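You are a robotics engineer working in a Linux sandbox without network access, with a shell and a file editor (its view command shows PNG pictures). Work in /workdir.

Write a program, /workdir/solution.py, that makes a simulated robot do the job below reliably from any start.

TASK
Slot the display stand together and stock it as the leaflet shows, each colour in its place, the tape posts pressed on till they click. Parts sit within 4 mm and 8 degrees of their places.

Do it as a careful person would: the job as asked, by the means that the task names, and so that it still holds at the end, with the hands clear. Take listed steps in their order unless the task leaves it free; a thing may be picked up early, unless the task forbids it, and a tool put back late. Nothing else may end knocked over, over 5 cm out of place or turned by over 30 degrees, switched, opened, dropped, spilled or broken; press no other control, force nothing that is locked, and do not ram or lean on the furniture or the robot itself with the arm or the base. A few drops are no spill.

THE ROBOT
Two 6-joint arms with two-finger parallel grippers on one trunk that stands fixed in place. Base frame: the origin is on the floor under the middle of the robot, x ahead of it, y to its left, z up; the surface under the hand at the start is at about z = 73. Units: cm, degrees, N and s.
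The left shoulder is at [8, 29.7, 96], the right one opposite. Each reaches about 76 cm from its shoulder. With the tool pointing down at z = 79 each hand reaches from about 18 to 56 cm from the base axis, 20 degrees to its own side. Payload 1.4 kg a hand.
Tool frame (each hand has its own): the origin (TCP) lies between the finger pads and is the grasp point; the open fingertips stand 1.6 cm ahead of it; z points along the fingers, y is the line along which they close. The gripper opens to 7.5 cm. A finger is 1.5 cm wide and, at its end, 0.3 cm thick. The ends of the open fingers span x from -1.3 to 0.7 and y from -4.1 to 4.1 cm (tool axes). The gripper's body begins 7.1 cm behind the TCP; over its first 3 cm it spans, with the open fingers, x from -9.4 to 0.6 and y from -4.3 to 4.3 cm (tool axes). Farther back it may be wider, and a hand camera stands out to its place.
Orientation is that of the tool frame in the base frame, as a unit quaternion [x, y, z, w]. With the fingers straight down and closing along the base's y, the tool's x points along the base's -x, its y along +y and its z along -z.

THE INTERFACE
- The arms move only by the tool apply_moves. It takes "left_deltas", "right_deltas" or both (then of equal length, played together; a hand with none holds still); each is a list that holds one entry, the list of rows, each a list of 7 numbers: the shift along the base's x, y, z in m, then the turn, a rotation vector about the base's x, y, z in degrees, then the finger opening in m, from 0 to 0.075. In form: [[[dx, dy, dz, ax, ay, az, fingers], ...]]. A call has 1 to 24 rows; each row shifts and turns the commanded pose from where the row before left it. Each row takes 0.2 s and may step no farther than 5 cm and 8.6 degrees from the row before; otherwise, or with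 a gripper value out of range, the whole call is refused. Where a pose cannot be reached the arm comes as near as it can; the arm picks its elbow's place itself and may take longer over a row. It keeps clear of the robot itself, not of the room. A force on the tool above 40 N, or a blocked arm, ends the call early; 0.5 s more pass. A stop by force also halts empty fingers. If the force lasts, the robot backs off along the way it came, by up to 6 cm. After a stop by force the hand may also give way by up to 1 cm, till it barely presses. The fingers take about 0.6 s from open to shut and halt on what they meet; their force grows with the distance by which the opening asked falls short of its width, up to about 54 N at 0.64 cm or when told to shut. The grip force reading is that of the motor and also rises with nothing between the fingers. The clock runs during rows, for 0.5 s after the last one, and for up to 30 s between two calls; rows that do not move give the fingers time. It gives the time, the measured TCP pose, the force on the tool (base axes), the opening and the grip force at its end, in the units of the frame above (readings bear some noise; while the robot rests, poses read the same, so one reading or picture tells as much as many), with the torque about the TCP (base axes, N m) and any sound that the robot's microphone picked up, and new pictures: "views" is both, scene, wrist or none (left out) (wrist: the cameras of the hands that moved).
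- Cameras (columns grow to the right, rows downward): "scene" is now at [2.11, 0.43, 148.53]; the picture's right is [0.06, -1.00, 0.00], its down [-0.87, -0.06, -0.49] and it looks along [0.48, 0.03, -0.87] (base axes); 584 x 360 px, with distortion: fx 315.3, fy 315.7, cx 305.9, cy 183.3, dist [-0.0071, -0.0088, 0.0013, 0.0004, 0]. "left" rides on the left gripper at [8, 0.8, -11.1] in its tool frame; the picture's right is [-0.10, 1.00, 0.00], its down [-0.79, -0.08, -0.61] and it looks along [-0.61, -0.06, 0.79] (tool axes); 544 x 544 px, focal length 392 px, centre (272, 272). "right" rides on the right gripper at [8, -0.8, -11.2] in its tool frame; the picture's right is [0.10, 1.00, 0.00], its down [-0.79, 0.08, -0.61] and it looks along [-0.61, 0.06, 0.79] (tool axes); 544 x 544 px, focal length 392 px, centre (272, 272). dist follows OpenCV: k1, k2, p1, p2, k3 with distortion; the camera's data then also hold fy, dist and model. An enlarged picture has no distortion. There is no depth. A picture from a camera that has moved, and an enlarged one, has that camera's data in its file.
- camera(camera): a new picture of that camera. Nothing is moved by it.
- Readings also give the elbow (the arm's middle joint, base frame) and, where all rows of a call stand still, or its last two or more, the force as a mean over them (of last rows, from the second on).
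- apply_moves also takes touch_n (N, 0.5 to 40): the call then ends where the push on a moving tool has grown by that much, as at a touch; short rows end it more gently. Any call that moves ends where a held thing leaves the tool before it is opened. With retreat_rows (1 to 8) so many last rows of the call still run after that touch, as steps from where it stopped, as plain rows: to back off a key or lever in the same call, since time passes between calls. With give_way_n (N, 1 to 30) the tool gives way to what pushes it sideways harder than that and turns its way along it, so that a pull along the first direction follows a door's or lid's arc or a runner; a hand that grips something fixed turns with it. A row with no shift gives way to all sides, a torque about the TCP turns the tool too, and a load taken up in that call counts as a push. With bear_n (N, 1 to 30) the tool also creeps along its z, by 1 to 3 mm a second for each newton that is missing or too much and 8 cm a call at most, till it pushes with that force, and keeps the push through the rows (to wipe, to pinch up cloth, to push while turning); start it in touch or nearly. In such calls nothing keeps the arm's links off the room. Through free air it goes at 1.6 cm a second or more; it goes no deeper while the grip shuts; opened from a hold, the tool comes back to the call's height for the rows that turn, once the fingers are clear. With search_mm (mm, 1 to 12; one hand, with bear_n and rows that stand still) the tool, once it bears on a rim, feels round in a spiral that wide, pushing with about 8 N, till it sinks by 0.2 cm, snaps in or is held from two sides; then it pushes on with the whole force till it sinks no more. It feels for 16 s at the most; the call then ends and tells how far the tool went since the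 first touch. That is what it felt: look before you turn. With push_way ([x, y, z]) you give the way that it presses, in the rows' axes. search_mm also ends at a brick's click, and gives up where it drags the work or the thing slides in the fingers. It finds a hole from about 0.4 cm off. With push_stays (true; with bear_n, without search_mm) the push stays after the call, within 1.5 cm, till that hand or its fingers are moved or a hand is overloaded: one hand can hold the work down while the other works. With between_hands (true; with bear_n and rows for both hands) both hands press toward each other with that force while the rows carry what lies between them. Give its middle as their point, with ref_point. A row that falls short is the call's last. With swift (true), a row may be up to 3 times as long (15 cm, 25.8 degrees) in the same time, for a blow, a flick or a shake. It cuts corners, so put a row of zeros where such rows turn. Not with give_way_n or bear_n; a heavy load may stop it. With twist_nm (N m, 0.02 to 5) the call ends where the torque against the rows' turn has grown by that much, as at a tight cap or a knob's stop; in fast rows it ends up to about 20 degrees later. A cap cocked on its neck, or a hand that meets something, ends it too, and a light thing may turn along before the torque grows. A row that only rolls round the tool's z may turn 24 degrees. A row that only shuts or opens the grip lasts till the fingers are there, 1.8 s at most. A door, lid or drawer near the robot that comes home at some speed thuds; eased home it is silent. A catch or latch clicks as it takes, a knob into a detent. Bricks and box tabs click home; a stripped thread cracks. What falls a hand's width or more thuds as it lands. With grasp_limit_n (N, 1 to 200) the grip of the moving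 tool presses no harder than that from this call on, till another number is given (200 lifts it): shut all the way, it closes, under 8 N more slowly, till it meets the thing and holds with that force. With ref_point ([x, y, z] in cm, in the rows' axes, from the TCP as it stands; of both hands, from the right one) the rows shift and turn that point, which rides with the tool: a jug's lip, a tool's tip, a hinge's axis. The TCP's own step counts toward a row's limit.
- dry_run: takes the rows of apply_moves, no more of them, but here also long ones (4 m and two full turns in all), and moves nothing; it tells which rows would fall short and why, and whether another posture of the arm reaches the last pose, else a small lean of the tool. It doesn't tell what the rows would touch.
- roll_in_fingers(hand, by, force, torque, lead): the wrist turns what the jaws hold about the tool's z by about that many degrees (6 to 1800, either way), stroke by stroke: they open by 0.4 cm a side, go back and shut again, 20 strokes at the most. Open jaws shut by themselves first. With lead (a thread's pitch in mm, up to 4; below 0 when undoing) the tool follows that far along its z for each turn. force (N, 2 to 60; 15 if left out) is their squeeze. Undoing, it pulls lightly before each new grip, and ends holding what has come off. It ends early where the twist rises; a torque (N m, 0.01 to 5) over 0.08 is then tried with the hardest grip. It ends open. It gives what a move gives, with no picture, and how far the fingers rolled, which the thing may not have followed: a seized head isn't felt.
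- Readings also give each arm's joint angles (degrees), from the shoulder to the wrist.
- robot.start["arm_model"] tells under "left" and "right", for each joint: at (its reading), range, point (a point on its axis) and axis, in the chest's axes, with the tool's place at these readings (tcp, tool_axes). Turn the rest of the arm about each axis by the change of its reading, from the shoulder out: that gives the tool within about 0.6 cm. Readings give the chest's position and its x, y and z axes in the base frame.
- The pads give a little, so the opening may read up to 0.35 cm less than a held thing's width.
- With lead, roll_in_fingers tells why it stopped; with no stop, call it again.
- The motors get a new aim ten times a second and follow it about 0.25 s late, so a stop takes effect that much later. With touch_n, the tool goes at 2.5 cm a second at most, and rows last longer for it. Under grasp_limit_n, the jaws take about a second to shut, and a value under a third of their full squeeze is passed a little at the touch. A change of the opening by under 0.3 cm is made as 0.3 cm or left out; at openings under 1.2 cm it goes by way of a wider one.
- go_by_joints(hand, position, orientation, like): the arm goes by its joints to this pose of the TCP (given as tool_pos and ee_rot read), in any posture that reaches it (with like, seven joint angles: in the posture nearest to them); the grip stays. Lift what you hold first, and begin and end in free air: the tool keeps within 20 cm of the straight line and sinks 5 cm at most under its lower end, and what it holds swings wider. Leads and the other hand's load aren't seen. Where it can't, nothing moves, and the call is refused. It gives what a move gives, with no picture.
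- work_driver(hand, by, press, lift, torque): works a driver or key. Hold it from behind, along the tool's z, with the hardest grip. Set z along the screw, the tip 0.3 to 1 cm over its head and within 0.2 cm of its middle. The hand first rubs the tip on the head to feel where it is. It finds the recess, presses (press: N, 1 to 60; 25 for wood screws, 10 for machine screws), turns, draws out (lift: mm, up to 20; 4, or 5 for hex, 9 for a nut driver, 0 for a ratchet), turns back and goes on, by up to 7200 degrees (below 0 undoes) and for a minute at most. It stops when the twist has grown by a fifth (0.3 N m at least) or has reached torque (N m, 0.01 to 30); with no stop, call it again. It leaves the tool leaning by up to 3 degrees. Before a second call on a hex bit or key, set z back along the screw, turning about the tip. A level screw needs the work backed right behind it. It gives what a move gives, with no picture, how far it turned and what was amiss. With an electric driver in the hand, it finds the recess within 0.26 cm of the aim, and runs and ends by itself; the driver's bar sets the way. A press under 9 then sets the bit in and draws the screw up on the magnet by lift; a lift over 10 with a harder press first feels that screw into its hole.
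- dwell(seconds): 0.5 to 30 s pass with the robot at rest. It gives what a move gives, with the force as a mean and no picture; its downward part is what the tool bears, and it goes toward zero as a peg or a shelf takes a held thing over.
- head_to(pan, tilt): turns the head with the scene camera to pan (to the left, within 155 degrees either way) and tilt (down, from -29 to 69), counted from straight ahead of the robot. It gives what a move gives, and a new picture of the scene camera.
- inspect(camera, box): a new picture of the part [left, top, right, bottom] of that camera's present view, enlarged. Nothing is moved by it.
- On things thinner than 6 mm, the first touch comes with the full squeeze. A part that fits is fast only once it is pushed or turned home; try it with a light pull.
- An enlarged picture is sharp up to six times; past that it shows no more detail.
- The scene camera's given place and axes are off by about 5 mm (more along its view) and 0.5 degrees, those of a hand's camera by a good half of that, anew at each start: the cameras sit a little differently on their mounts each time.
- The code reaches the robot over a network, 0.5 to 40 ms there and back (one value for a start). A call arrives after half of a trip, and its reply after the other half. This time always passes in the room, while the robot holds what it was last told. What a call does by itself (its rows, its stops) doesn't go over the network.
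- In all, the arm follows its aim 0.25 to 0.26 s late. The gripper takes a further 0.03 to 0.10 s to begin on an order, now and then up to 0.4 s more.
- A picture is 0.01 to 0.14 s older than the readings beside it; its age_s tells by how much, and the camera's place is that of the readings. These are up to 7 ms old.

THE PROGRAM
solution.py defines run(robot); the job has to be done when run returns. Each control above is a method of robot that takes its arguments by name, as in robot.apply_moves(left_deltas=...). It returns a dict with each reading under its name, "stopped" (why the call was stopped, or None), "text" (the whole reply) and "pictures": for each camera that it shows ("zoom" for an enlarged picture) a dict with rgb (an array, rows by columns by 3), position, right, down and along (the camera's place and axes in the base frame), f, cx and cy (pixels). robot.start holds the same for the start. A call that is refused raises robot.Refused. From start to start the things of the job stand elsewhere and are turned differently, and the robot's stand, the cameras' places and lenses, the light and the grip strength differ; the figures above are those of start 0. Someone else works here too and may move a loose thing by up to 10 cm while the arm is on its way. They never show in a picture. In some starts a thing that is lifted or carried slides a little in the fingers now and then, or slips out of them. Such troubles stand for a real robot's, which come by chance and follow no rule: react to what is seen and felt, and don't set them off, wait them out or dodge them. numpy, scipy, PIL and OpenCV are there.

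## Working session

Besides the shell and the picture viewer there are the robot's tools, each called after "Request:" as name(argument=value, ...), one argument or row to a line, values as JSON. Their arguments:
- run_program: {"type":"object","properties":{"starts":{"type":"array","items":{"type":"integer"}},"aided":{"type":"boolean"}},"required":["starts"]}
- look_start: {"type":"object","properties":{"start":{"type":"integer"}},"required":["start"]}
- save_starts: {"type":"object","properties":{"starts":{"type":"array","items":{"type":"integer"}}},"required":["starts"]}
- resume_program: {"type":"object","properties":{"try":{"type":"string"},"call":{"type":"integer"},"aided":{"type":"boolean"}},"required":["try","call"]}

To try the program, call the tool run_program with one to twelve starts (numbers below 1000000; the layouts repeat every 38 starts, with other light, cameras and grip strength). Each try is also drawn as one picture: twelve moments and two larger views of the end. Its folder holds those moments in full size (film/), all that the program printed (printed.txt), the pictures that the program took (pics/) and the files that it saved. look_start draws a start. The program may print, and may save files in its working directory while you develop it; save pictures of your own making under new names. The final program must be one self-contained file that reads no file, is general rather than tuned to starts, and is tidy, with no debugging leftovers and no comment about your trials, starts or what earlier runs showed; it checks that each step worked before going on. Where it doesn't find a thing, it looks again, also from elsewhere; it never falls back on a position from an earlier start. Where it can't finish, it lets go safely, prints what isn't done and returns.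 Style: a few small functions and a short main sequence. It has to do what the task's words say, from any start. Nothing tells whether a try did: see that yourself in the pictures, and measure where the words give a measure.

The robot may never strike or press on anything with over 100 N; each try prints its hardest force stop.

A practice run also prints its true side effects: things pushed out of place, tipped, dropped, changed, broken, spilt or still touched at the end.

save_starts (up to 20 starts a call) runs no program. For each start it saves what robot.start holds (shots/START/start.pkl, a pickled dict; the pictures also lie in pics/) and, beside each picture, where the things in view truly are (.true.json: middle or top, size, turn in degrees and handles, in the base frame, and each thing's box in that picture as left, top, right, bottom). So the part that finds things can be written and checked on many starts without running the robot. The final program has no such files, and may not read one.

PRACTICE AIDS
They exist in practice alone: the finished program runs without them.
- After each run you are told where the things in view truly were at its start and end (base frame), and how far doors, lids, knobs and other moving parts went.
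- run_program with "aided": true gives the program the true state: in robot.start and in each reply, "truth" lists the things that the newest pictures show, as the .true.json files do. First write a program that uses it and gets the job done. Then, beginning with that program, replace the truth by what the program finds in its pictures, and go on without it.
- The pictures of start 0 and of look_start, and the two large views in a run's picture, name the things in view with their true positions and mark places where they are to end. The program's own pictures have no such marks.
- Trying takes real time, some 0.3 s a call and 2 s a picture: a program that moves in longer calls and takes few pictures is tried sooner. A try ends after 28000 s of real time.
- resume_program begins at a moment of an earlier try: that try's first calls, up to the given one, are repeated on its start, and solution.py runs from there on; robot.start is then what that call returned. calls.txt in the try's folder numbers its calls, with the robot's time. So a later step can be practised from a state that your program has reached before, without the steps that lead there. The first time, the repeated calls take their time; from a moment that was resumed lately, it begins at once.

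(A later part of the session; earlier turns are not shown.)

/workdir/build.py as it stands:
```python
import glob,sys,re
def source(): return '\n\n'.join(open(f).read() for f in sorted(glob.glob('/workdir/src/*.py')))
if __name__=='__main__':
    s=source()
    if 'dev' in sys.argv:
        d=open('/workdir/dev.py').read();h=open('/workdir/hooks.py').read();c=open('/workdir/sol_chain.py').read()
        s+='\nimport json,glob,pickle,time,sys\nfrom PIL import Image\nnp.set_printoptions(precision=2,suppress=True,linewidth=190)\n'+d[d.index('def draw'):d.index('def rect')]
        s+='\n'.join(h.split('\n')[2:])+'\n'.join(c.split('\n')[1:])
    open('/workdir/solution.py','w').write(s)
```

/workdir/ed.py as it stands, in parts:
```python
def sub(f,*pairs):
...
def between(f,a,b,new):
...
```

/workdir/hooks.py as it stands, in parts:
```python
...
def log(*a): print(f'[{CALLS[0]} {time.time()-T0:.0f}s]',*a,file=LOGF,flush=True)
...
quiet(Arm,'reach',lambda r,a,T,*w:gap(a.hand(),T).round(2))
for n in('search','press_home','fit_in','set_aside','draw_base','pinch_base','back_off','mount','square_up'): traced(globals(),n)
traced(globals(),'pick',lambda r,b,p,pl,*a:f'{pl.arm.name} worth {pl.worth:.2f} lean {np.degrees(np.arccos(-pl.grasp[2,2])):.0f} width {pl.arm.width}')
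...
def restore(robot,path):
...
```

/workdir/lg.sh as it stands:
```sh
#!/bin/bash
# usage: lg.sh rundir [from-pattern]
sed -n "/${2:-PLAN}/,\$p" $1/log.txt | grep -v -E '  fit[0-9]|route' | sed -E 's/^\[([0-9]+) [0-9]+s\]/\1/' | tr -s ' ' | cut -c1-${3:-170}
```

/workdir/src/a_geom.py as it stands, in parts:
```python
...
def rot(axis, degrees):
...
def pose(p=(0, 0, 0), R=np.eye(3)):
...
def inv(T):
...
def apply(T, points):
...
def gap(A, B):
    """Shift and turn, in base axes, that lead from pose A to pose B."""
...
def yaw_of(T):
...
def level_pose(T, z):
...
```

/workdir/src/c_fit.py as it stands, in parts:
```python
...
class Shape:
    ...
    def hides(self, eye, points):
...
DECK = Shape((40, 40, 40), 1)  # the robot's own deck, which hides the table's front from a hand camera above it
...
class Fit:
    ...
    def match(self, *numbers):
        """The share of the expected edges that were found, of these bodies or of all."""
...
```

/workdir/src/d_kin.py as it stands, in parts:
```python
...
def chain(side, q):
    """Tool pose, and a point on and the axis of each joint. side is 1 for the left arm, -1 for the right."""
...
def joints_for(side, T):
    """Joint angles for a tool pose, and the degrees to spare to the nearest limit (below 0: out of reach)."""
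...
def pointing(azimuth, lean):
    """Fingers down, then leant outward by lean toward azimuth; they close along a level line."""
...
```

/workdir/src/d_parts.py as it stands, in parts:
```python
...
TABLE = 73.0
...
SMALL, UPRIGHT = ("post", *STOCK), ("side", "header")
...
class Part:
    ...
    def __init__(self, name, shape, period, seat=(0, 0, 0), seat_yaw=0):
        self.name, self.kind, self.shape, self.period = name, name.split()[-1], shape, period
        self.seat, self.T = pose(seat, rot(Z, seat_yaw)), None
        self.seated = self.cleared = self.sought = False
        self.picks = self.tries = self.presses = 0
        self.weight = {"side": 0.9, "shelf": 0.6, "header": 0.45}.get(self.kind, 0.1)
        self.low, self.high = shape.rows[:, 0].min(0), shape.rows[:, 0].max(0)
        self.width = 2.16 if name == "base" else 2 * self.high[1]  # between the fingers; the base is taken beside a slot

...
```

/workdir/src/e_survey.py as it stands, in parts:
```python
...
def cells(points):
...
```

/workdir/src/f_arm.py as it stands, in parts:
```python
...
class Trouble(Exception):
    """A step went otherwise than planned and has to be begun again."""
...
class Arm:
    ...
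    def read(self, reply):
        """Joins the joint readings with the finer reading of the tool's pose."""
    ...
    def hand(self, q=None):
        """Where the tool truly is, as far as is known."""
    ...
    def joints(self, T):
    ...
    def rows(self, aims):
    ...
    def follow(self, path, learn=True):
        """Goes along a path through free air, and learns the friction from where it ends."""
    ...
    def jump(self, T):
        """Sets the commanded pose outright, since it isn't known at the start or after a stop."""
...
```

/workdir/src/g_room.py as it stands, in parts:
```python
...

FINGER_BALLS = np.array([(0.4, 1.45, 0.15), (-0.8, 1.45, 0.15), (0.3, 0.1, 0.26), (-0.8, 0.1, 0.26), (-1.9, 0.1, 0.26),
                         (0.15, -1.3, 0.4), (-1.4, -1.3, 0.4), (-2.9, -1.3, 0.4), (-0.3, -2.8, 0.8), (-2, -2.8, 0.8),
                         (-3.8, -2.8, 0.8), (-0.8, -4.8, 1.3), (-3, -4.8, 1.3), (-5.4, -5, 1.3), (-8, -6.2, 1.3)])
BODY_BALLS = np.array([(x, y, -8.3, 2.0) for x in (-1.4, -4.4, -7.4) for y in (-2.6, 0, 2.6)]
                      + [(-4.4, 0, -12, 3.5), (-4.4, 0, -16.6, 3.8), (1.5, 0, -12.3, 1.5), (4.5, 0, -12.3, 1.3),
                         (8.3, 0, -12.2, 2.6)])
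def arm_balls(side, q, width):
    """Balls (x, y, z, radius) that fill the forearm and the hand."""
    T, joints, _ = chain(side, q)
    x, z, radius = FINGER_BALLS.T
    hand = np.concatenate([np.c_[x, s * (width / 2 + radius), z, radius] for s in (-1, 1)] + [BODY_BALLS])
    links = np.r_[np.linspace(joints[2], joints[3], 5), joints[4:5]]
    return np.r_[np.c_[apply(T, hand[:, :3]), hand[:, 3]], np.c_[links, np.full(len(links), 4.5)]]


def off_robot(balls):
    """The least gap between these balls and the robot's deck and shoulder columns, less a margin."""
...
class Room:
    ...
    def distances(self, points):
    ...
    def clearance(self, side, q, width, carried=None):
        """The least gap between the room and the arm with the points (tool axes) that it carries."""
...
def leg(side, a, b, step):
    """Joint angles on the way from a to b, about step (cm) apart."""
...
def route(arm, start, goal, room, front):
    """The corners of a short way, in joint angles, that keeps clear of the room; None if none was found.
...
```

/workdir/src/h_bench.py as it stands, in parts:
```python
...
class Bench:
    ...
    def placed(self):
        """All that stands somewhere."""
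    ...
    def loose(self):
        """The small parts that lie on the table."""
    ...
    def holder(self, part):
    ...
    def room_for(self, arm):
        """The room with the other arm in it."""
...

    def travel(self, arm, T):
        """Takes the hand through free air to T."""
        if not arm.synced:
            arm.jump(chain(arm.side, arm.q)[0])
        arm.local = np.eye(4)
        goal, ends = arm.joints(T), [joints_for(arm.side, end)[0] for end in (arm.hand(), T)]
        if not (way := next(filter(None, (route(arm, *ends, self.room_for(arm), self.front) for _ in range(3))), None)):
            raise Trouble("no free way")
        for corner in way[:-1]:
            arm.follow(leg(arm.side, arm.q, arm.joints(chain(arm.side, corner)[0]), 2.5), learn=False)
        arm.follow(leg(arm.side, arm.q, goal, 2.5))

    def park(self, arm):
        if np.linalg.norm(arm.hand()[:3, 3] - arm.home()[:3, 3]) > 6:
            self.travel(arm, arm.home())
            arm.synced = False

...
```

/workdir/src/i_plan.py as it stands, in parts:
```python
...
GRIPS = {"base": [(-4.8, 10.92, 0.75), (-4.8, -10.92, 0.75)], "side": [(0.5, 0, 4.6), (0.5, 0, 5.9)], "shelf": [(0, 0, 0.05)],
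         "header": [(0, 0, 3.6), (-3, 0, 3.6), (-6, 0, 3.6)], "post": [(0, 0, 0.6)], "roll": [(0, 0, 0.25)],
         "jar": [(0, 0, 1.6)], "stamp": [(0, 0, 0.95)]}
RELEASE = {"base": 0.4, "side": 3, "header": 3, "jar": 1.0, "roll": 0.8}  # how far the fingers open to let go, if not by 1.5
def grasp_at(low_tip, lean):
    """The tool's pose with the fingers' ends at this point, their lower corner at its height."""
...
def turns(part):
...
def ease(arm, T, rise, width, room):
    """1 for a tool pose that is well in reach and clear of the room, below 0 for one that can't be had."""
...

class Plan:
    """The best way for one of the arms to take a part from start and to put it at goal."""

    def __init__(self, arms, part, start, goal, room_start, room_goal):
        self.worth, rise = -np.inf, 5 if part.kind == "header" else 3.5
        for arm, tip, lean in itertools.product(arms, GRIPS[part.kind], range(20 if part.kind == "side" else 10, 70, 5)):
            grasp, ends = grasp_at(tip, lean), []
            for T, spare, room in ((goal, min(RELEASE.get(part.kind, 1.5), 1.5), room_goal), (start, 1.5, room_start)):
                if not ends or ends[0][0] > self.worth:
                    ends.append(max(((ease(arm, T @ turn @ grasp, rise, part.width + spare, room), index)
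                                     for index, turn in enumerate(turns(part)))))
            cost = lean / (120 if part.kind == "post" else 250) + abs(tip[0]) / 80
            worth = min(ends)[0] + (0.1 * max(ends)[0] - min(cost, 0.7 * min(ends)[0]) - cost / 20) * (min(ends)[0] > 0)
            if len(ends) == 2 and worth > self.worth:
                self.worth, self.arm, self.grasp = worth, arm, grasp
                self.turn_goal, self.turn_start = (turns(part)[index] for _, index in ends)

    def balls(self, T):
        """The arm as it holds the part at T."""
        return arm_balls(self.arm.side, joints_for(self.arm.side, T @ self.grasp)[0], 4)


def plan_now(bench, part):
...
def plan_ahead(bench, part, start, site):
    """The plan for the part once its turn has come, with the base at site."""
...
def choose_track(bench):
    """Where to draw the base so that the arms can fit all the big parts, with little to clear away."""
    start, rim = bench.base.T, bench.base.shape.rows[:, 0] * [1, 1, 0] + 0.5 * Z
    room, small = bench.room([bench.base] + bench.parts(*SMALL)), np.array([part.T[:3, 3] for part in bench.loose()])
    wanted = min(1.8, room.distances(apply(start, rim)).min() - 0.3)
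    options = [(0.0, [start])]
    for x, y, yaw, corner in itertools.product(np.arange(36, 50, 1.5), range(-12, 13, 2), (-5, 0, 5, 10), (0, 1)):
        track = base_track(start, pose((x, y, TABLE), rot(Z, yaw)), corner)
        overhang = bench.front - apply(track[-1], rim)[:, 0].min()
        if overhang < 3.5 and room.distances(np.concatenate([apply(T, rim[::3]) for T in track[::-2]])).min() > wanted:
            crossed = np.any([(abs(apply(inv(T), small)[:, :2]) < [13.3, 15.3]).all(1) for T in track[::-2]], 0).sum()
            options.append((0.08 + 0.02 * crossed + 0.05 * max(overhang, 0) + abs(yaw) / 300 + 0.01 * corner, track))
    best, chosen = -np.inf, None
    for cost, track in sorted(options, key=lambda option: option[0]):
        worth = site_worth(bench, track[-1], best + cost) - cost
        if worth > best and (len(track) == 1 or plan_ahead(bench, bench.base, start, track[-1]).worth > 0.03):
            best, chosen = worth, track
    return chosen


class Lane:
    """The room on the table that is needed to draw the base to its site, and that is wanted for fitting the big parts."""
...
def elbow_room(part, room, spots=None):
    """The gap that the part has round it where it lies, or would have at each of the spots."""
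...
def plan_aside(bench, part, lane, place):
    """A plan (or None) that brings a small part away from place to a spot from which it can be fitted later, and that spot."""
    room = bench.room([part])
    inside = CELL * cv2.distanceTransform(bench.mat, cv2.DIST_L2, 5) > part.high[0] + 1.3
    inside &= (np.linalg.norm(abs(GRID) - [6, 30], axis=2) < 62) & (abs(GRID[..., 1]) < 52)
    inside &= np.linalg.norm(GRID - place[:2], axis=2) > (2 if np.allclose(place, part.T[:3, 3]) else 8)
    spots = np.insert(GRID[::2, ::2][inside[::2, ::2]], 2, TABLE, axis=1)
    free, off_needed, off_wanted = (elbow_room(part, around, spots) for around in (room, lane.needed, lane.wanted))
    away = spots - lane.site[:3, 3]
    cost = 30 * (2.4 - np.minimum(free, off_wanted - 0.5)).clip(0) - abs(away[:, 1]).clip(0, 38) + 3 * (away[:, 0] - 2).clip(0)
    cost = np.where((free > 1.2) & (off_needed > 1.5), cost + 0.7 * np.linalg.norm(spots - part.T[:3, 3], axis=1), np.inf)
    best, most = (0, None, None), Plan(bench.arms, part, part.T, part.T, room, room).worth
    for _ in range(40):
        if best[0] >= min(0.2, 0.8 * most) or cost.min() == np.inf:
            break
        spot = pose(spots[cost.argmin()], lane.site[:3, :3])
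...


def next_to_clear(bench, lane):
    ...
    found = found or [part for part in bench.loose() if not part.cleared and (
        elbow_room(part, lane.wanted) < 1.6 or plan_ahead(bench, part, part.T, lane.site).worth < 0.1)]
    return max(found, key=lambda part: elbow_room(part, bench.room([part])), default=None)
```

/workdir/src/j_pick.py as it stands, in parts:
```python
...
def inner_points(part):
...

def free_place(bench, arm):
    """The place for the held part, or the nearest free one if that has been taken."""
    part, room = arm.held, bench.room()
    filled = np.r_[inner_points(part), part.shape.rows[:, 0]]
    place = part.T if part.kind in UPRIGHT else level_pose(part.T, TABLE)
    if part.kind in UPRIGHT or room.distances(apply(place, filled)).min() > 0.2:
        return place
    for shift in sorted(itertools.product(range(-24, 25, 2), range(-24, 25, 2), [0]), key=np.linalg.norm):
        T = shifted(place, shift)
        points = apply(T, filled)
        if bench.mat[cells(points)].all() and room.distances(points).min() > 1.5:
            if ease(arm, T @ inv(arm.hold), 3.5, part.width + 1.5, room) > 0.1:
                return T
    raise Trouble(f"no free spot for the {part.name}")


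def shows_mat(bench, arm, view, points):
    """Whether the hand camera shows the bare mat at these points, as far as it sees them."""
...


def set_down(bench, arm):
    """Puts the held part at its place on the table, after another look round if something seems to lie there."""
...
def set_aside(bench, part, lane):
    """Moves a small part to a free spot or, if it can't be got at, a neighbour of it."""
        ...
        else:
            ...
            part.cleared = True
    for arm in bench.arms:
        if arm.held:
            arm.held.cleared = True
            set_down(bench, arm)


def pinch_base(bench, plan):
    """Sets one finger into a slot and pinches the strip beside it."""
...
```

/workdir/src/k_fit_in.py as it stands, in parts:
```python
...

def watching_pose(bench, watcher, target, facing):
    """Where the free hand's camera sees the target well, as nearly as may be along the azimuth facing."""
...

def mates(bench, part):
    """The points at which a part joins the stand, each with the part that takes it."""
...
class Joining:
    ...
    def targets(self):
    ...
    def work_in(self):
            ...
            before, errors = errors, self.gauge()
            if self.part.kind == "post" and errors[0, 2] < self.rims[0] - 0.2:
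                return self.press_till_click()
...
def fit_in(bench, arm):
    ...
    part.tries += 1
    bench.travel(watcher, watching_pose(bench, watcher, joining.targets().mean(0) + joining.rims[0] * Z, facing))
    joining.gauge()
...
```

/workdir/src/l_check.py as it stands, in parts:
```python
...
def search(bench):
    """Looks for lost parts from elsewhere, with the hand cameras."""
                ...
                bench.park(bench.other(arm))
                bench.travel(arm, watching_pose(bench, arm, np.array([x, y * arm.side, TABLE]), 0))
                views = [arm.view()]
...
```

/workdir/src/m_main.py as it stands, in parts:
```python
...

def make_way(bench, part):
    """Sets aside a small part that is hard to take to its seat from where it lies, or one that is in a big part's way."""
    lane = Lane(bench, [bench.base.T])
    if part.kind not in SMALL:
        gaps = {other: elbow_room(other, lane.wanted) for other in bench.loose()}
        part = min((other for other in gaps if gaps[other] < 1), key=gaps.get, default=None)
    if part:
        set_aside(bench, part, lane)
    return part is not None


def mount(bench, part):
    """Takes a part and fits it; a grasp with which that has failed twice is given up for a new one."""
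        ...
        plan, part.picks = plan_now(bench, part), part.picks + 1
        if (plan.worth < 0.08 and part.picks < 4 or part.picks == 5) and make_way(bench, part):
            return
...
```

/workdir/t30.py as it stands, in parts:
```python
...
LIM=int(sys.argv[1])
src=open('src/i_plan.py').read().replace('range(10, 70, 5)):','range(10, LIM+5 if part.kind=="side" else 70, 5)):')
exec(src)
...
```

```bash
cd /workdir && cat ed.py; python3 - <<'E'
from ed import *
sub('i_plan.py','''            options.append((0.08 + 0.02 * crossed + 0.05 * max(overhang, 0) + abs(yaw) / 300 + 0.01 * corner, track))''',
'''            cramped = 0.05 * max(overhang, 0) + 0.02 * max(41 - x, 0)
            options.append((0.08 + 0.02 * crossed + cramped + abs(yaw) / 300 + 0.01 * corner, track))''')
# finger balls, both widths
sub('g_room.py','''FINGER_BALLS = np.array([(0.4, 1.45, 0.15), (-0.8, 1.45, 0.15), (0.3, 0.1, 0.26), (-0.8, 0.1, 0.26), (-1.9, 0.1, 0.26),
                         (0.15, -1.3, 0.4), (-1.4, -1.3, 0.4), (-2.9, -1.3, 0.4), (-0.3, -2.8, 0.8), (-2, -2.8, 0.8),
                         (-3.8, -2.8, 0.8), (-0.8, -4.8, 1.3), (-3, -4.8, 1.3), (-5.4, -5, 1.3), (-8, -6.2, 1.3)])''',
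'''FINGER_BALLS = np.array([(0.4, 1.45, 0.15), (-0.8, 1.45, 0.15), (0.3, 0.1, 0.26), (-0.8, 0.1, 0.26), (-1.9, 0.1, 0.26),
                         (0.15, -1.3, 0.4), (-1.4, -1.3, 0.4), (-3, -1.3, 0.4), (-3.55, -2, 0.5), (-0.3, -2.8, 0.8),
                         (-2, -2.8, 0.8), (-4, -2.8, 0.75), (-4.85, -3.7, 0.8), (-0.8, -4.8, 1.3), (-3, -4.8, 1.3),
                         (-5.4, -5, 1.3), (-8, -6.2, 1.3)])''',
'''    """Balls (x, y, z, radius) that fill the forearm and the hand."""''','''    """Balls (x, y, z, radius) that fill the forearm and the hand, with the fingers at one width or at several."""''',
'''    hand = np.concatenate([np.c_[x, s * (width / 2 + radius), z, radius] for s in (-1, 1)] + [BODY_BALLS])''',
'''    hand = np.concatenate([np.c_[x, s * (w / 2 + radius), z, radius] for s in (-1, 1) for w in np.ravel(width)] + [BODY_BALLS])''')
between('i_plan.py','class Plan:','    def balls(self, T):','''class Plan:
    """The best way for one of the arms to take a part from start and to put it at goal."""

    def __init__(self, arms, part, start, goal, room_start, room_goal):
        self.worth, rise = -np.inf, 5 if part.kind == "header" else 3.5
        widths = part.width + np.array([0, min(RELEASE.get(part.kind, 1.5), 1.5)])
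        for arm, tip, lean in itertools.product(arms, GRIPS[part.kind], range(20 if part.kind == "side" else 10, 70, 5)):
            grasp = grasp_at(tip, lean)
            eases = [ease(arm, goal @ turn @ grasp, rise, widths, room_goal) for turn in turns(part)]
            eases = [min(value, value * trust(part, arm, turn @ grasp)) for value, turn in zip(eases, turns(part))]
            if max(eases) > self.worth:
                first = [ease(arm, start @ turn @ grasp, rise, part.width + 1.5, room_start) for turn in turns(part)]
                worse, better = sorted([max(first), max(eases)])
                cost = lean / (120 if part.kind == "post" else 250) + abs(tip[0]) / 80
                worth = worse + (0.1 * better - min(cost, 0.7 * worse) - cost / 20) * (worse > 0)
                if worth > self.worth:
                    self.worth, self.arm, self.grasp = worth, arm, grasp
                    self.turn_start, self.turn_goal = turns(part)[np.argmax(first)], turns(part)[np.argmax(eases)]

''')
sub('i_plan.py','''class Plan:''','''def trust(part, arm, grasp):
    """Less than 1 for a grasp that is like one with which the part wouldn't go in."""
    return 0.25 ** sum(name == arm.name and np.linalg.norm(gap(grasp, failed)[3:]) < 18 for name, failed in part.failed)


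class Plan:''')
sub('d_parts.py','''        self.picks = self.tries = self.presses = 0
''','''        self.picks = self.tries = self.presses = 0
        self.failed = []  # the grasps that were given up, each with its arm's name
''')
sub('m_main.py','''    for arm in bench.arms:
        if arm.held and (arm.held is not part or part.tries % 2 == 0 and part.kind not in UPRIGHT):
            set_down(bench, arm)
''','''    for arm in bench.arms:
        if arm.held is part and part.tries % 2 == 0 and part.kind not in UPRIGHT:
            part.failed.append((arm.name, inv(arm.meant)))
            set_down(bench, arm)
        elif arm.held and arm.held is not part:
            set_down(bench, arm)
''')
sub('k_fit_in.py','''            if self.part.kind == "post" and errors[0, 2]''','''            if self.part.kind in SMALL and errors[0, 2] > self.rims[0] + 0.3:
                raise Trouble("the hand rests on something")
            if self.part.kind == "post" and errors[0, 2]''')
between('k_fit_in.py','def watching_pose(','def mates(','''def watch(bench, watcher, target, facing):
    """Takes the free hand to where its camera sees the target well, as nearly as may be along the azimuth facing."""
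    room, options = bench.room_for(watcher), []
    for azimuth, slope, distance in itertools.product(range(-90, 91, 10), (42, 52, 62, 70), (23, 27, 31, 36, 42, 48, 56)):
        R = pointing(azimuth, slope - 17)
        eye = target - distance * pointing(azimuth, slope)[:, 2]
        T = pose(eye - R @ watcher.mount[:3, 3], R)
        q, spare = joints_for(watcher.side, T)
        if spare > 6 and not DECK.hides(eye, target[None] - [2, 0, 2])[0] and room.clearance(watcher.side, q, 7.5) > 3.5:
            options.append((abs(azimuth - facing) / 25 + abs(slope - 52) / 20 + distance / 8, T))
    bench.travel(watcher, *[T for _, T in sorted(options, key=lambda option: option[0])[:12]])


''')
sub('k_fit_in.py','''    bench.travel(watcher, watching_pose(bench, watcher, joining.targets().mean(0) + joining.rims[0] * Z, facing))''',
'''    watch(bench, watcher, joining.targets().mean(0) + joining.rims[0] * Z, facing)''')
sub('l_check.py','''                bench.travel(arm, watching_pose(bench, arm, np.array([x, y * arm.side, TABLE]), 0))''','''                watch(bench, arm, np.array([x, y * arm.side, TABLE]), 0)''')
between('h_bench.py','    def travel(self','    def park(','''    def travel(self, arm, *goals):
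        """Takes the hand through free air to the first of these poses to which there is a way."""
        if not arm.synced:
            arm.jump(chain(arm.side, arm.q)[0])
        arm.local = np.eye(4)
        start, room = joints_for(arm.side, arm.hand())[0], self.room_for(arm)
        for T in goals * 3:
            goal = arm.joints(T)
            if way := route(arm, start, joints_for(arm.side, T)[0], room, self.front):
                for corner in way[:-1]:
                    arm.follow(leg(arm.side, arm.q, arm.joints(chain(arm.side, corner)[0]), 2.5), learn=False)
                return arm.follow(leg(arm.side, arm.q, goal, 2.5))
        raise Trouble("no free way")

''')
between('j_pick.py','def free_place(','def shows_mat(','''def free_place(bench, arm):
    """The place for the held part or, if that has been taken, a near one that is as free as may be."""
    part, room = arm.held, bench.room()
    filled = np.r_[inner_points(part), part.shape.rows[:, 0]]
    place = part.T if part.kind in UPRIGHT else level_pose(part.T, TABLE)
    if part.kind in UPRIGHT or room.distances(apply(place, filled)).min() > 0.2:
        return place
    options, lengthwise = [], rot(Z, 180 * round(yaw_of(place) / 180))
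    for shift, R in itertools.product(itertools.product(range(-24, 25, 2), range(-24, 25, 2), [0]), (place[:3, :3], lengthwise)):
        T = pose(place[:3, 3] + shift, R)
        if bench.mat[cells(points := apply(T, filled[::3]))].all():
            options.append((np.linalg.norm(shift) / 30 - min(room.distances(points).min(), 1.5), T))
    spots = (T for _, T in sorted(options, key=lambda option: option[0]))
    return next((T for T in spots if ease(arm, T @ inv(arm.hold), 3.5, part.width + 1.5, room) > 0.1), place)


''')
E
python3 names.py; cat src/a_geom.py | sed -n 1,59p; grep -n "watching_pose" *.py | cut -c1-80
```

```text
def sub(f,*pairs):
    f='/workdir/'+('src/' if f[1]=='_' else '')+f;s=open(f).read()
    for a,b in zip(pairs[::2],pairs[1::2]):
        assert a in s,(f,a[:70])
        s=s.replace(a,b)
    open(f,'w').write(s)
def between(f,a,b,new):
    f='/workdir/'+('src/' if f[1]=='_' else '')+f;s=open(f).read();i=s.index(a);j=s.index(b,i+1) if b else len(s);open(f,'w').write(s[:i]+new+s[j:])
undefined set()
unused set()
long []
import contextlib
import itertools

import cv2
import numpy as np
from scipy.sparse.csgraph import dijkstra
from scipy.spatial.distance import cdist
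from scipy.spatial.transform import Rotation

cv2.setNumThreads(1)
X, Y, Z = np.eye(3)
RNG = np.random.default_rng(0)


# ---------------------------------------------------------------- poses

def rot(axis, degrees):
    return Rotation.from_rotvec(np.asarray(axis, float) * degrees, degrees=True).as_matrix()


def pose(p=(0, 0, 0), R=np.eye(3)):
    T = np.eye(4)
    T[:3, :3], T[:3, 3] = R, p
    return T


def inv(T):
    return pose(-T[:3, :3].T @ T[:3, 3], T[:3, :3].T)


def apply(T, points):
    return np.asarray(points, float) @ T[:3, :3].T + T[:3, 3]


def unit(v):
    return v / np.maximum(np.linalg.norm(v, axis=-1, keepdims=True), 1e-9)


def shifted(T, shift):
    return pose(T[:3, 3] + shift, T[:3, :3])


def twist(step, pivot):
    """The motion that shifts pivot by step[:3] (cm) and turns about it by step[3:] (degrees)."""
    R = rot(step[3:], 1)
    return pose(pivot + step[:3] - R @ pivot, R)


def gap(A, B):
    """Shift and turn, in base axes, that lead from pose A to pose B."""
    return np.r_[B[:3, 3] - A[:3, 3], Rotation.from_matrix(B[:3, :3] @ A[:3, :3].T).as_rotvec(degrees=True)]


def yaw_of(T):
    return np.degrees(np.arctan2(T[1, 0], T[0, 0]))


def level_pose(T, z):
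    return pose([*T[:2, 3], z], rot(Z, yaw_of(T)))
solution.py:1495:def watching_pose(bench, watcher, target, facing):
solution.py:1695:    bench.travel(watcher, watching_pose(bench, watcher, joining
solution.py:1827:                bench.travel(arm, watching_pose(bench, arm, np.
```

```bash
cd /workdir && cat > t55.py <<'E'
exec(open('/workdir/t32.py').read().split("def topmap")[0])
import sys,re
for run in sorted(glob.glob('/workdir/runs/059_start*'))[int(sys.argv[1])::2]:
    L=open(run+'/log.txt').read().split('\n');line='';t=time.time()
    for i,l in enumerate(L):
        m=re.match(r'\[(\d+) \d+s\] > mount (.*)',l)
        if m and os.path.exists(f'{run}/ck{m[1]}.pkl'):
            b=restore(None,f'{run}/ck{m[1]}.pkl');part=next(p for p in b.kit if p.name==m[2])
            if part.T is None or b.holder(part): continue
            old=next((re.search(r'pick (\w)\w+ worth (\S+) lean (\d+)',x) for x in L[i:i+40] if '< pick' in x),None)
            plan=plan_now(b,part);lean=round(np.degrees(np.arccos(-plan.grasp[2,2])))
            if old and (plan.worth<float(old[2])-.04 and plan.worth<.45 or plan.worth<.2): line+=f' | {part.name} {old[1]}{old[2]}/{old[3]}->{plan.arm.name[0]}{plan.worth:.2f}/{lean}'
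    print(run[-3:],f'{time.time()-t:.0f}s',line,flush=True)
if sys.argv[1]=='0':
    b=restore(None,'/workdir/runs/059_start231/ck378.pkl');t=time.time();T=free_place(b,b.right);print(T[:3,3],yaw_of(T),time.time()-t)
E
(python3 t55.py 0 > o1.txt 2>&1 & python3 t55.py 1 > o2.txt 2>&1; wait); cat o1.txt o2.txt
```

```text
217 5s  | middle post r0.14/45->r0.14/45 | black stamp l0.11/10->l0.08/15 | black stamp l0.13/10->l0.11/15
228 5s  | orange stamp l0.43/15->l0.35/20 | black stamp l0.45/15->l0.30/20 | teal stamp l0.51/15->l0.38/20
230 5s 
232 4s  | orange stamp l0.44/15->l0.40/20
234 4s 
236 5s  | yellow shelf l0.60/30->l0.12/35 | yellow shelf l0.60/30->l0.12/35 | orange stamp l0.31/15->l0.23/20
[ 47.31 -16.1   73.  ] 0.0 1.0627915859222412
227 4s 
229 5s 
231 1s 
233 5s 
235 5s 
237 5s 
```

```bash
cd /workdir && bash lg.sh runs/059_start236 "mount yellow shelf" 200 | head -24; cat > t56.py <<'E'
exec(open('/workdir/t32.py').read().split("def topmap")[0])
import sys
b=restore(None,sys.argv[1]);part=next(p for p in b.kit if p.name==sys.argv[2]);plan=plan_now(b,part);room=b.room([part])
for name,T in (('start',part.T@plan.turn_start@plan.grasp),('goal',b.base.T@part.seat@plan.turn_goal@plan.grasp)):
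    q,spare=joints_for(plan.arm.side,T);balls=arm_balls(plan.arm.side,q,part.width+1.5);d=room.distances(balls[:,:3])-balls[:,3]
    print(name,plan.arm.name,T[:3,3],T[:3,2],q.round(),round(spare),'robot',off_robot(balls[:-6]).round(2))
    for i in d.argsort()[:3]: print('  ',d[i].round(2),balls[i].round(1),apply(inv(T),balls[i,:3]).round(1))
print({p.name:p.T[:3,3].round(1).tolist() for p in b.placed() if np.linalg.norm(p.T[:3,3]-part.T[:3,3])<22})
E
python3 t56.py /workdir/runs/059_start236/ck$(grep -m1 "> mount yellow" runs/059_start236/log.txt | sed 's/\[\([0-9]*\).*/\1/').pkl "yellow shelf"
```

```text
390 > mount yellow shelf
390 > pick yellow shelf
403 ! pick Trouble the hand is held up
403 ! mount Trouble the hand is held up
403 > back_off
412 look 16s stock 0.00
412 > mount yellow shelf
412 > pick yellow shelf
423 < reach 5 [ 0.01 0.37 -0.19 0.53 0.28 0.14]
430 ! pick Trouble the hand is held up
430 ! mount Trouble the hand is held up
430 > back_off
441 look 13s base [-0.2 0.7 -0.5] stock 0.00
441 > mount yellow shelf
441 > pick yellow shelf
448 < reach 1 [ 0.01 0.13 -0.02 -0.14 0.34 0.23]
450 < reach 2 [-0.01 0.22 -0.14 0.42 0.26 0.22]
452 < pick left worth 0.60 lean 30 width 4.9
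452 > fit_in left
462 < gauge 3 #75 m0.86 [[-1.26, 0.22, 2.96], [-1.1, 0.25, 3.17]] rot [-0.6 0.1 0.7] slid [0.1 0.1 0.3] right side[-0. -0.1 -0.1] left side[ 0. -0.1 0. ]
465 < aim 2 [[-0.02, 0.01, 1.47], [-0.1, 0.05, 1.82]]
468 < gauge 3 #76 m0.88 [[-0.14, 0.01, 1.48], [-0.09, 0.03, 1.77]] rot [-0.9 0.1 0.2] slid [0.1 0.1 0.3] right side[ 0. -0. -0.1] left side[ 0. -0.1 0. ]
469 < aim 1 [[0.02, -0.07, 1.6], [0.04, -0.04, 2.03]]
473 < gauge 3 #77 m0.89 [[-0.02, -0.05, 0.6], [-0.01, -0.01, 0.91]] rot [-0.9 0.8 0.2] slid [0.1 0.1 0.3] right side[ 0. -0. -0.1] left side[0. 0. 0.]
start left [44.31 -6.56 74.65] [ 0.57  0.03 -0.82] [ 49.  58.  76.  23. 117.  46.] 40 robot 9.44
   -0.01 [43.8 -2.  80.3  1.3] [-3.   4.5 -4.8]
   0.03 [47.  -1.8 84.3  1.3] [-8.   4.5 -6.2]
   0.05 [40.6 -4.2 82.2  2. ] [-1.4  2.6 -8.3]
goal left [45.6  10.38 86.1 ] [-0.01 -0.57 -0.82] [ 19.  34.  90.  44.  57. -68.] 42 robot 21.76
   1.75 [45.7 18.7 95.3  1.5] [  1.5   0.  -12.3]
   2.02 [45.8 21.1 93.6  1.3] [  4.5   0.  -12.3]
   2.56 [48.3 13.9 93.7  2. ] [-1.4  2.6 -8.3]
{'base': [40.9, 9.4, 73.0], 'right side': [40.8, -0.1, 73.5], 'white shelf': [35.0, 9.4, 77.5], 'pink shelf': [40.3, 9.4, 81.0], 'yellow shelf': [45.4, -6.5, 73.0], 'teal roll': [28.7, -15.5, 73.0], 'purple roll': [25.1, -9.7, 73.0]}
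```

```bash
cd /workdir && cat > t57.py <<'E'
import re,glob
n=0
for f in sorted(glob.glob('/workdir/runs/05[0-9]_start*/log.txt')):
    part=None;hits=[];n+=1
    for l in open(f):
        m=re.search(r'> (mount|set_aside) (.*)',l)
        if m: part=m[2]
        m=re.search(r'< pick (\w)\w+ worth (\S+) lean (\d+)',l)
        if m and float(m[2])<.13: hits.append(f'{part} {m[1]}{m[2]}/{m[3]}')
        if '! pick' in l and "isn't where" not in l: hits.append(f'{part}: '+l.split('Trouble')[1].strip()[:30])
    if hits: print(f[14:26],hits[:8])
print(n)
E
python3 t57.py
```

```text
050_start46/ ['gold jar: out of reach', 'gold jar: out of reach', 'gold jar: out of reach', 'gold jar: out of reach', 'gold jar: out of reach']
050_start52/ ['purple roll l-0.01/15', 'green jar: the hand is held up', 'green jar: the hand is held up', 'green jar: the hand is held up', 'green jar: the hand is held up', 'green jar: the hand is held up']
051_start60/ ['white shelf: stopped in row 13 (right hand)', 'black stamp l0.10/15']
051_start67/ ['yellow shelf r0.06/50']
053_start60/ ['black stamp l0.12/20']
055_start211 ['green jar l0.12/20']
055_start212 ['yellow shelf r-0.14/30', 'black stamp l0.12/15', 'teal stamp l0.10/15']
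055_start215 ['pink shelf: stopped in row 14 (right hand)']
058_start217 ['white shelf r0.12/15']
058_start219 ['header l-0.24/65']
058_start221 ['yellow shelf: stopped in row 10 (right hand)']
059_start217 ['black stamp l0.11/10']
059_start236 ['yellow shelf: the hand is held up', 'yellow shelf: the hand is held up']
66
```

```bash
cd /workdir && python3 - <<'E'
from ed import *
between('j_pick.py','def free_place(','def shows_mat(','''def spots_near(bench, part, room):
    """Places on the mat for a part, the freest and nearest first, each with the gap round it."""
    place, options = level_pose(part.T, TABLE), []
    turned = place[:3, :3], rot(Z, 180 * round(yaw_of(place) / 180))
    filled = np.r_[inner_points(part), part.shape.rows[:, 0]][::3]
    for dx, dy, R in itertools.product(range(-24, 25, 2), range(-24, 25, 2), turned):
        T = pose(place[:3, 3] + [dx, dy, 0], R)
        if bench.mat[cells(points := apply(T, filled))].all():
            free = min(room.distances(points).min(), 1.5)
            options.append((np.hypot(dx, dy) / 30 - free, T, free))
    return [option[1:] for option in sorted(options, key=lambda option: option[0])]


def free_place(bench, arm):
    """The place for the held part or, if that has been taken, a near one."""
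    part, room = arm.held, bench.room()
    place = part.T if part.kind in UPRIGHT else level_pose(part.T, TABLE)
    if part.kind in UPRIGHT or room.distances(apply(place, np.r_[inner_points(part), part.shape.rows[:, 0]])).min() > 0.2:
        return place
    spots = (T for T, _ in spots_near(bench, part, room) if ease(arm, T @ inv(arm.hold), 3.5, part.width + 1.5, room) > 0.1)
    return next(spots, place)


''')
sub('j_pick.py','''def pinch_base(''','''def shift_shelf(bench, part):
    """Lays a shelf where it is easier to take to its seat, if there is such a spot."""
    room = bench.room([part])
    for spot, free in spots_near(bench, part, room):
        if free > 0.8 and plan_ahead(bench, part, spot, bench.base.T).worth > 0.3:
            if (plan := Plan(bench.arms, part, part.T, spot, room, room)).worth > 0.08:
                pick(bench, part, plan, spot)
                set_down(bench, plan.arm)
                return True
    return False


def pinch_base(''')
between('m_main.py','def make_way(','def mount(','''def make_way(bench, part):
    """Sets aside a part that is hard to take to its seat from where it lies, or first a small one that is in its way."""
    lane = Lane(bench, [bench.base.T])
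    gaps = {other: elbow_room(other, lane.wanted) for other in bench.loose()}
    small = part if part.kind in SMALL else min((other for other in gaps if gaps[other] < 1), key=gaps.get, default=None)
    if small:
        set_aside(bench, small, lane)
    return bool(small) or part.kind == "shelf" and shift_shelf(bench, part)


''')
E
python3 names.py; cat > t58.py <<'E'
exec(open('/workdir/t32.py').read().split("def topmap")[0])
def pick(b,p,plan,spot): print('pick',p.name,p.T[:3,3],'->',spot[:3,3],yaw_of(spot),plan.arm.name,plan.worth)
def set_down(b,a): pass
for f,n in (('059_start236/ck390','yellow shelf'),('055_start212/ck353','yellow shelf'),('059_start231/ck345','white shelf')):
    b=restore(None,f'/workdir/runs/{f}.pkl');part=next(p for p in b.kit if p.name==n);t=time.time()
    print(plan_now(b,part).worth,shift_shelf(b,part),time.time()-t)
E
python3 t58.py
```

```text
undefined set()
unused set()
long []
pick yellow shelf [45.39 -6.5  73.  ] -> [45.39 -8.5  73.  ] 3.226277587729361 right 0.12152109866196834
0.11698010749481487 True 1.0187175273895264
pick yellow shelf [ 45.06 -13.9   73.  ] -> [ 45.06 -15.9   73.  ] 1.9138981869343874 right 0.37600054067588773
-0.13788485623345434 True 1.0077712535858154
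pick white shelf [ 47.31 -18.1   73.  ] -> [ 47.31 -16.1   73.  ] 0.0 right 0.3086198773520432
0.3058258041387636 True 1.0961167812347412
```

```bash
cd /workdir && python3 - <<'E'
from ed import *
sub('m_main.py','plan.worth < 0.08 and','plan.worth < 0.15 and')
sub('i_plan.py','lane.site).worth < 0.1)]','lane.site).worth < 0.15)]')
sub('i_plan.py','if best[0] >= min(0.2, 0.8 * most)','if best[0] >= min(0.25, 0.8 * most)')
sub('hooks.py',"'mount','square_up')","'mount','square_up','shift_shelf')")
E
cat t39.py; python3 build.py dev
```

```text
# planner-only simulation: teleporting pick/set_down/draw_base
__name__='x';exec(open('/workdir/t37.py').read())
seed=int(sys.argv[1]);MOVE=float(sys.argv[2]);pat=sys.argv[3:] 
rng=np.random.default_rng(seed)
def shove(b):
    if rng.random()>MOVE: return
    cand=[p for p in b.placed() if not p.seated and p.kind in SMALL+('shelf',)]
    if not cand: return
    p=cand[rng.integers(len(cand))];r=b.room([p])
    for _ in range(30):
        a=rng.uniform(0,7);T=shifted(p.T,rng.uniform(3,10)*np.array([np.cos(a),np.sin(a),0]))
        fill=np.stack(np.meshgrid(*np.linspace(0.7*p.low,0.7*p.high,9).T),-1).reshape(-1,3);pts=apply(T,np.r_[fill,p.shape.rows[:,0]])
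        if b.mat[cells(pts)].all() and r.distances(pts).min()>.8: p.T=T;EV.append(f'~{p.name}');return
def pick(b,p,plan,spot=None):
    W.append((round(plan.worth,2),p.name+('*' if spot is not None else ''),plan.arm.name[0]));plan.arm.held=p;plan.arm.hold=np.eye(4)
    if 'V' in pat and spot is not None: print(p.name,p.T[:2,3],'->',spot[:2,3],plan.arm.name,round(plan.worth,2));MV.append((p.T[:3,3],spot[:3,3]));Image.fromarray(topmap(b,os.path.basename(run),SITE[0],MV)).save('/workdir/o.png') if len(MV)==9 else 0
    if spot is not None: p.T=spot;EV.append('a' if not b.kit[1].seated else 'A:'+p.name)
def set_down(b,arm): arm.held=None
def let_go(b,arm): arm.held.T=b.base.T@arm.held.seat;arm.held=None
def fit_in(b,arm): pass
def confirm(*a): pass
def draw_base(b,track): W.append((round(plan_ahead(b,b.base,track[0],track[-1]).worth,2),'base',''));b.base.T=track[-1];EV.append(f'D{track[-1][:2,3]}')
look_round=shove;back_off=lambda b:EV.append('!');Bench.park=lambda b,a:None
seen=set();MV=[];SITE=[None]
_sa=set_aside
def set_aside(b,p,lane):
    SITE[0]=lane.site
    if 'V' in pat: print('want',p.name,elbow_room(p,lane.needed),elbow_room(p,lane.wanted))
    _sa(b,p,lane)
for run in sorted(glob.glob('/workdir/runs/04[1357]_*')+glob.glob('/workdir/runs/05*')+glob.glob('/workdir/runs/03[89]_*'))[::-1]:
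    n=int(run.split('start')[1])%38
    if n in seen or pat and str(n) not in pat: continue
    b,vs=first_views(run)
    if not vs or b.lost(): continue
    seen.add(n);b.mat=bare_mat(vs)[1];b.map_clutter(vs);W=[];EV=[];t=time.time()
    try: make_room(b);assemble(b);res='ok' if all(p.seated for p in b.kit) else 'UNDONE'
    except Trouble as e: res='FAIL '+str(e)
    print(n,res,f'{time.time()-t:.0f}s',' '.join(EV).replace('a a','aa').replace('a a','aa'),[(float(a),c,d) for a,c,d in sorted(W)[:3]],flush=True)
```

```bash
cd /workdir && cat t37.py | head -20; (timeout 560 python3 t39.py 1 0.1 $(seq 0 2 37) > o1.txt 2>&1 & timeout 560 python3 t39.py 2 0.1 $(seq 1 2 37) > o2.txt 2>&1; wait); cat o1.txt o2.txt | cut -c1-230
```

```text
__name__='x';exec(open('/workdir/t32.py').read())
import re
def first_views(run):
    cks=sorted(glob.glob(f'{run}/ck*.pkl'),key=lambda s:int(re.findall(r'\d+',s)[-1]))
    if not cks: return None,None
    b=restore(None,cks[0]);vs=[]
    for n in range(4,20):
        f=f'{run}/pics/{n:03d}_zoom.png'
        if not os.path.exists(f): break
        vs.append(View(load(f),b.gain));vs[-1].T=b.eye.T
    return b,vs
if 'go' in sys.argv:
  ims=[]
  for run in sorted(glob.glob('/workdir/runs/04[1357]_*')+glob.glob('/workdir/runs/050_*')+glob.glob('/workdir/runs/038_*')):
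    b,vs=first_views(run)
    if not vs: continue
    top=from_above(vs,TABLE);pickle.dump(top.astype(np.float32),open('/tmp/w/top_'+os.path.basename(run)+'.pkl','wb'))
8 ok 16s aaaa D[40.5 10. ] ~black stamp A:black stamp [(0.16, 'black stamp*', 'r'), (0.19, 'black stamp', 'l'), (0.24, 'orange stamp', 'l')]
6 ok 17s aaaaa ~blue jar aaa D[42. 10.] ~gold jar ~teal stamp [(0.37, 'pink roll', 'l'), (0.38, 'left post', 'r'), (0.39, 'purple roll', 'l')]
4 ok 15s aaa ~pink roll aa D[45. 10.] ~gold jar ~gold jar [(0.28, 'purple roll', 'r'), (0.39, 'pink roll', 'l'), (0.39, 'teal roll', 'l')]
2 ok 18s aaa ~middle post aaaa D[45. -6.] [(0.34, 'pink roll', 'r'), (0.34, 'teal roll', 'r'), (0.35, 'purple roll', 'r')]
0 ok 13s aa ~left post a ~pink roll aaa D[42.  6.] ~left post ~green jar ~teal stamp [(0.33, 'purple roll', 'r'), (0.39, 'pink roll', 'l'), (0.39, 'teal roll', 'l')]
36 ok 18s aaaa ~yellow shelf aaa D[46.5 -4. ] ~gold jar ~blue jar ~black stamp [(0.34, 'teal roll', 'l'), (0.36, 'pink roll', 'r'), (0.38, 'header', 'l')]
34 ok 15s aaaaaa D[46.5 -2. ] [(0.33, 'teal roll', 'l'), (0.35, 'pink roll', 'r'), (0.36, 'purple roll', 'r')]
32 ok 14s aaaaaaa D[42. -6.] ~orange stamp ~black stamp [(0.35, 'teal roll', 'r'), (0.39, 'pink roll', 'r'), (0.39, 'purple roll', 'r')]
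30 ok 17s aaaaaaa D[ 39. -12.] [(0.38, 'teal roll', 'r'), (0.39, 'purple roll', 'r'), (0.41, 'pink roll', 'r')]
28 ok 16s aaaaaaa ~orange stamp D[46.5 -2. ] ~right post [(0.3, 'purple roll', 'l'), (0.33, 'teal roll', 'r'), (0.35, 'pink roll', 'r')]
26 ok 19s aaa ~black stamp aaa D[43.5 -6. ] [(0.37, 'teal roll', 'r'), (0.38, 'purple roll', 'r'), (0.39, 'pink roll', 'r')]
24 ok 20s aaaaaa ~right post aa D[46.5 -4. ] ~right post [(0.34, 'teal roll', 'l'), (0.35, 'purple roll', 'r'), (0.36, 'pink roll', 'r')]
22 ok 21s aaaa D[43.5  4. ] A:black stamp [(0.1, 'black stamp*', 'l'), (0.19, 'black stamp*', 'l'), (0.25, 'pink roll', 'l')]
20 ok 13s aaaaa ~pink shelf a D[46.5  0. ] ~teal stamp [(0.31, 'purple roll', 'l'), (0.32, 'teal roll', 'r'), (0.34, 'pink roll', 'r')]
16 ok 20s aaaaaaaa D[45. -8.] [(0.37, 'teal roll', 'r'), (0.39, 'pink roll', 'r'), (0.39, 'purple roll', 'r')]
12 ok 16s aaaa ~left post aa D[42. -6.] ~teal stamp [(0.37, 'teal roll', 'r'), (0.39, 'pink roll', 'r'), (0.39, 'purple roll', 'r')]
14 ok 17s aaaaaaa D[46.5 -4. ] ~black stamp ~green jar [(0.34, 'teal roll', 'r'), (0.36, 'pink roll', 'r'), (0.37, 'purple roll', 'r')]
10 ok 15s aaaaaaa D[45.  4.] ~blue jar ~teal stamp [(0.33, 'pink roll', 'r'), (0.33, 'teal roll', 'l'), (0.35, 'purple roll', 'l')]
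18 ok 15s aaa ~pink roll aa D[42.  4.] ~right post ~green jar [(0.35, 'pink roll', 'r'), (0.37, 'purple roll', 'r'), (0.38, 'teal roll', 'l')]
9 ok 15s aaaa ~right post a ~red jar aa D[42.  2.] [(0.37, 'purple roll', 'r'), (0.37, 'teal roll', 'l'), (0.38, 'pink roll', 'l')]
7 ok 18s aaaaaaaaa D[46.5 -4. ] ~green jar ~teal stamp [(0.34, 'teal roll', 'r'), (0.36, 'pink roll', 'r'), (0.37, 'purple roll', 'r')]
5 ok 18s aaaaaaaaa ~blue jar aa D[45. -8.] ~pink roll ~orange stamp ~teal stamp [(0.37, 'teal roll', 'r'), (0.39, 'pink roll', 'r'), (0.39, 'purple roll', 'r')]
3 ok 13s aaaaa ~green jar D[40.5 10. ] ~purple roll ~blue jar [(0.31, 'pink roll', 'l'), (0.39, 'teal roll', 'l'), (0.4, 'purple roll', 'l')]
1 ok 13s aa ~green jar aaaa D[42. -4.] ~right post ~teal roll [(0.35, 'pink roll', 'l'), (0.36, 'teal roll', 'r'), (0.39, 'purple roll', 'r')]
37 ok 13s aaaaaaa D[46.5  2. ] ~black stamp ~teal roll ~purple roll [(0.3, 'purple roll', 'l'), (0.31, 'teal roll', 'r'), (0.33, 'pink roll', 'l')]
27 ok 18s aaaa D[42. 10.] ~teal stamp [(0.18, 'middle post*', 'l'), (0.3, 'pink roll', 'l'), (0.32, 'black stamp*', 'l')]
35 ok 19s aaaaa ~yellow shelf aaa D[45.  4.] D[42.  4.] [(0.32, 'teal roll', 'r'), (0.36, 'pink roll', 'l'), (0.37, 'purple roll', 'r')]
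33 ok 20s a ~green jar aaaaaaa D[45. -6.] ~black stamp ~orange stamp [(0.34, 'teal roll', 'l'), (0.37, 'pink roll', 'r'), (0.37, 'purple roll', 'r')]
31 ok 15s aaa ~left post a D[42.  0.] ~left post ~green jar ~teal stamp [(0.33, 'teal roll', 'r'), (0.35, 'pink roll', 'r'), (0.38, 'purple roll', 'r')]
29 ok 19s aa ~middle post aaaaaa D[48.  4.] ~middle post ~gold jar ~black stamp [(-0.39, 'header', 'l'), (0.28, 'teal roll', 'r'), (0.29, 'yellow shelf', 'r')]
25 ok 18s aaaaa ~middle post aaaa D[46.5 -6. ] ~pink roll ~black stamp [(0.33, 'pink roll', 'r'), (0.35, 'teal roll', 'r'), (0.36, 'header', 'l')]
23 ok 17s aaaaaa D[46.5 -4. ] ~teal stamp [(0.31, 'teal roll', 'r'), (0.35, 'purple roll', 'r'), (0.36, 'pink roll', 'r')]
21 ok 21s aaaaa D[40.5  4. ] [(0.06, 'green jar*', 'l'), (0.21, 'green jar', 'l'), (0.25, 'teal stamp', 'r')]
15 ok 17s aaaaaa D[42.  4.] ~pink roll ~teal stamp [(0.28, 'teal roll', 'l'), (0.35, 'purple roll', 'r'), (0.39, 'pink roll', 'l')]
13 ok 15s aaaaaaa D[39.  4.] [(0.33, 'pink roll', 'r'), (0.38, 'left post', 'l'), (0.38, 'purple roll', 'l')]
11 ok 19s aaa D[43.5 -6. ] ~pink shelf a A:teal roll ~black stamp ~teal stamp [(-0.0, 'pink shelf', 'r'), (0.32, 'teal roll', 'r'), (0.34, 'purple roll', 'r')]
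19 ok 14s aaa D[42. -2.] ~black stamp [(0.08, 'middle post*', 'l'), (0.18, 'middle post', 'l'), (0.31, 'pink roll', 'r')]
17 ok 14s aaaaa D[42. -2.] [(0.35, 'purple roll', 'r'), (0.36, 'teal roll', 'r'), (0.38, 'pink roll', 'r')]
```

```bash
cd /workdir; mkdir -p bak/src_060 && cp src/* bak/src_060/; python3 build.py dev
```

```text
(no output)
```

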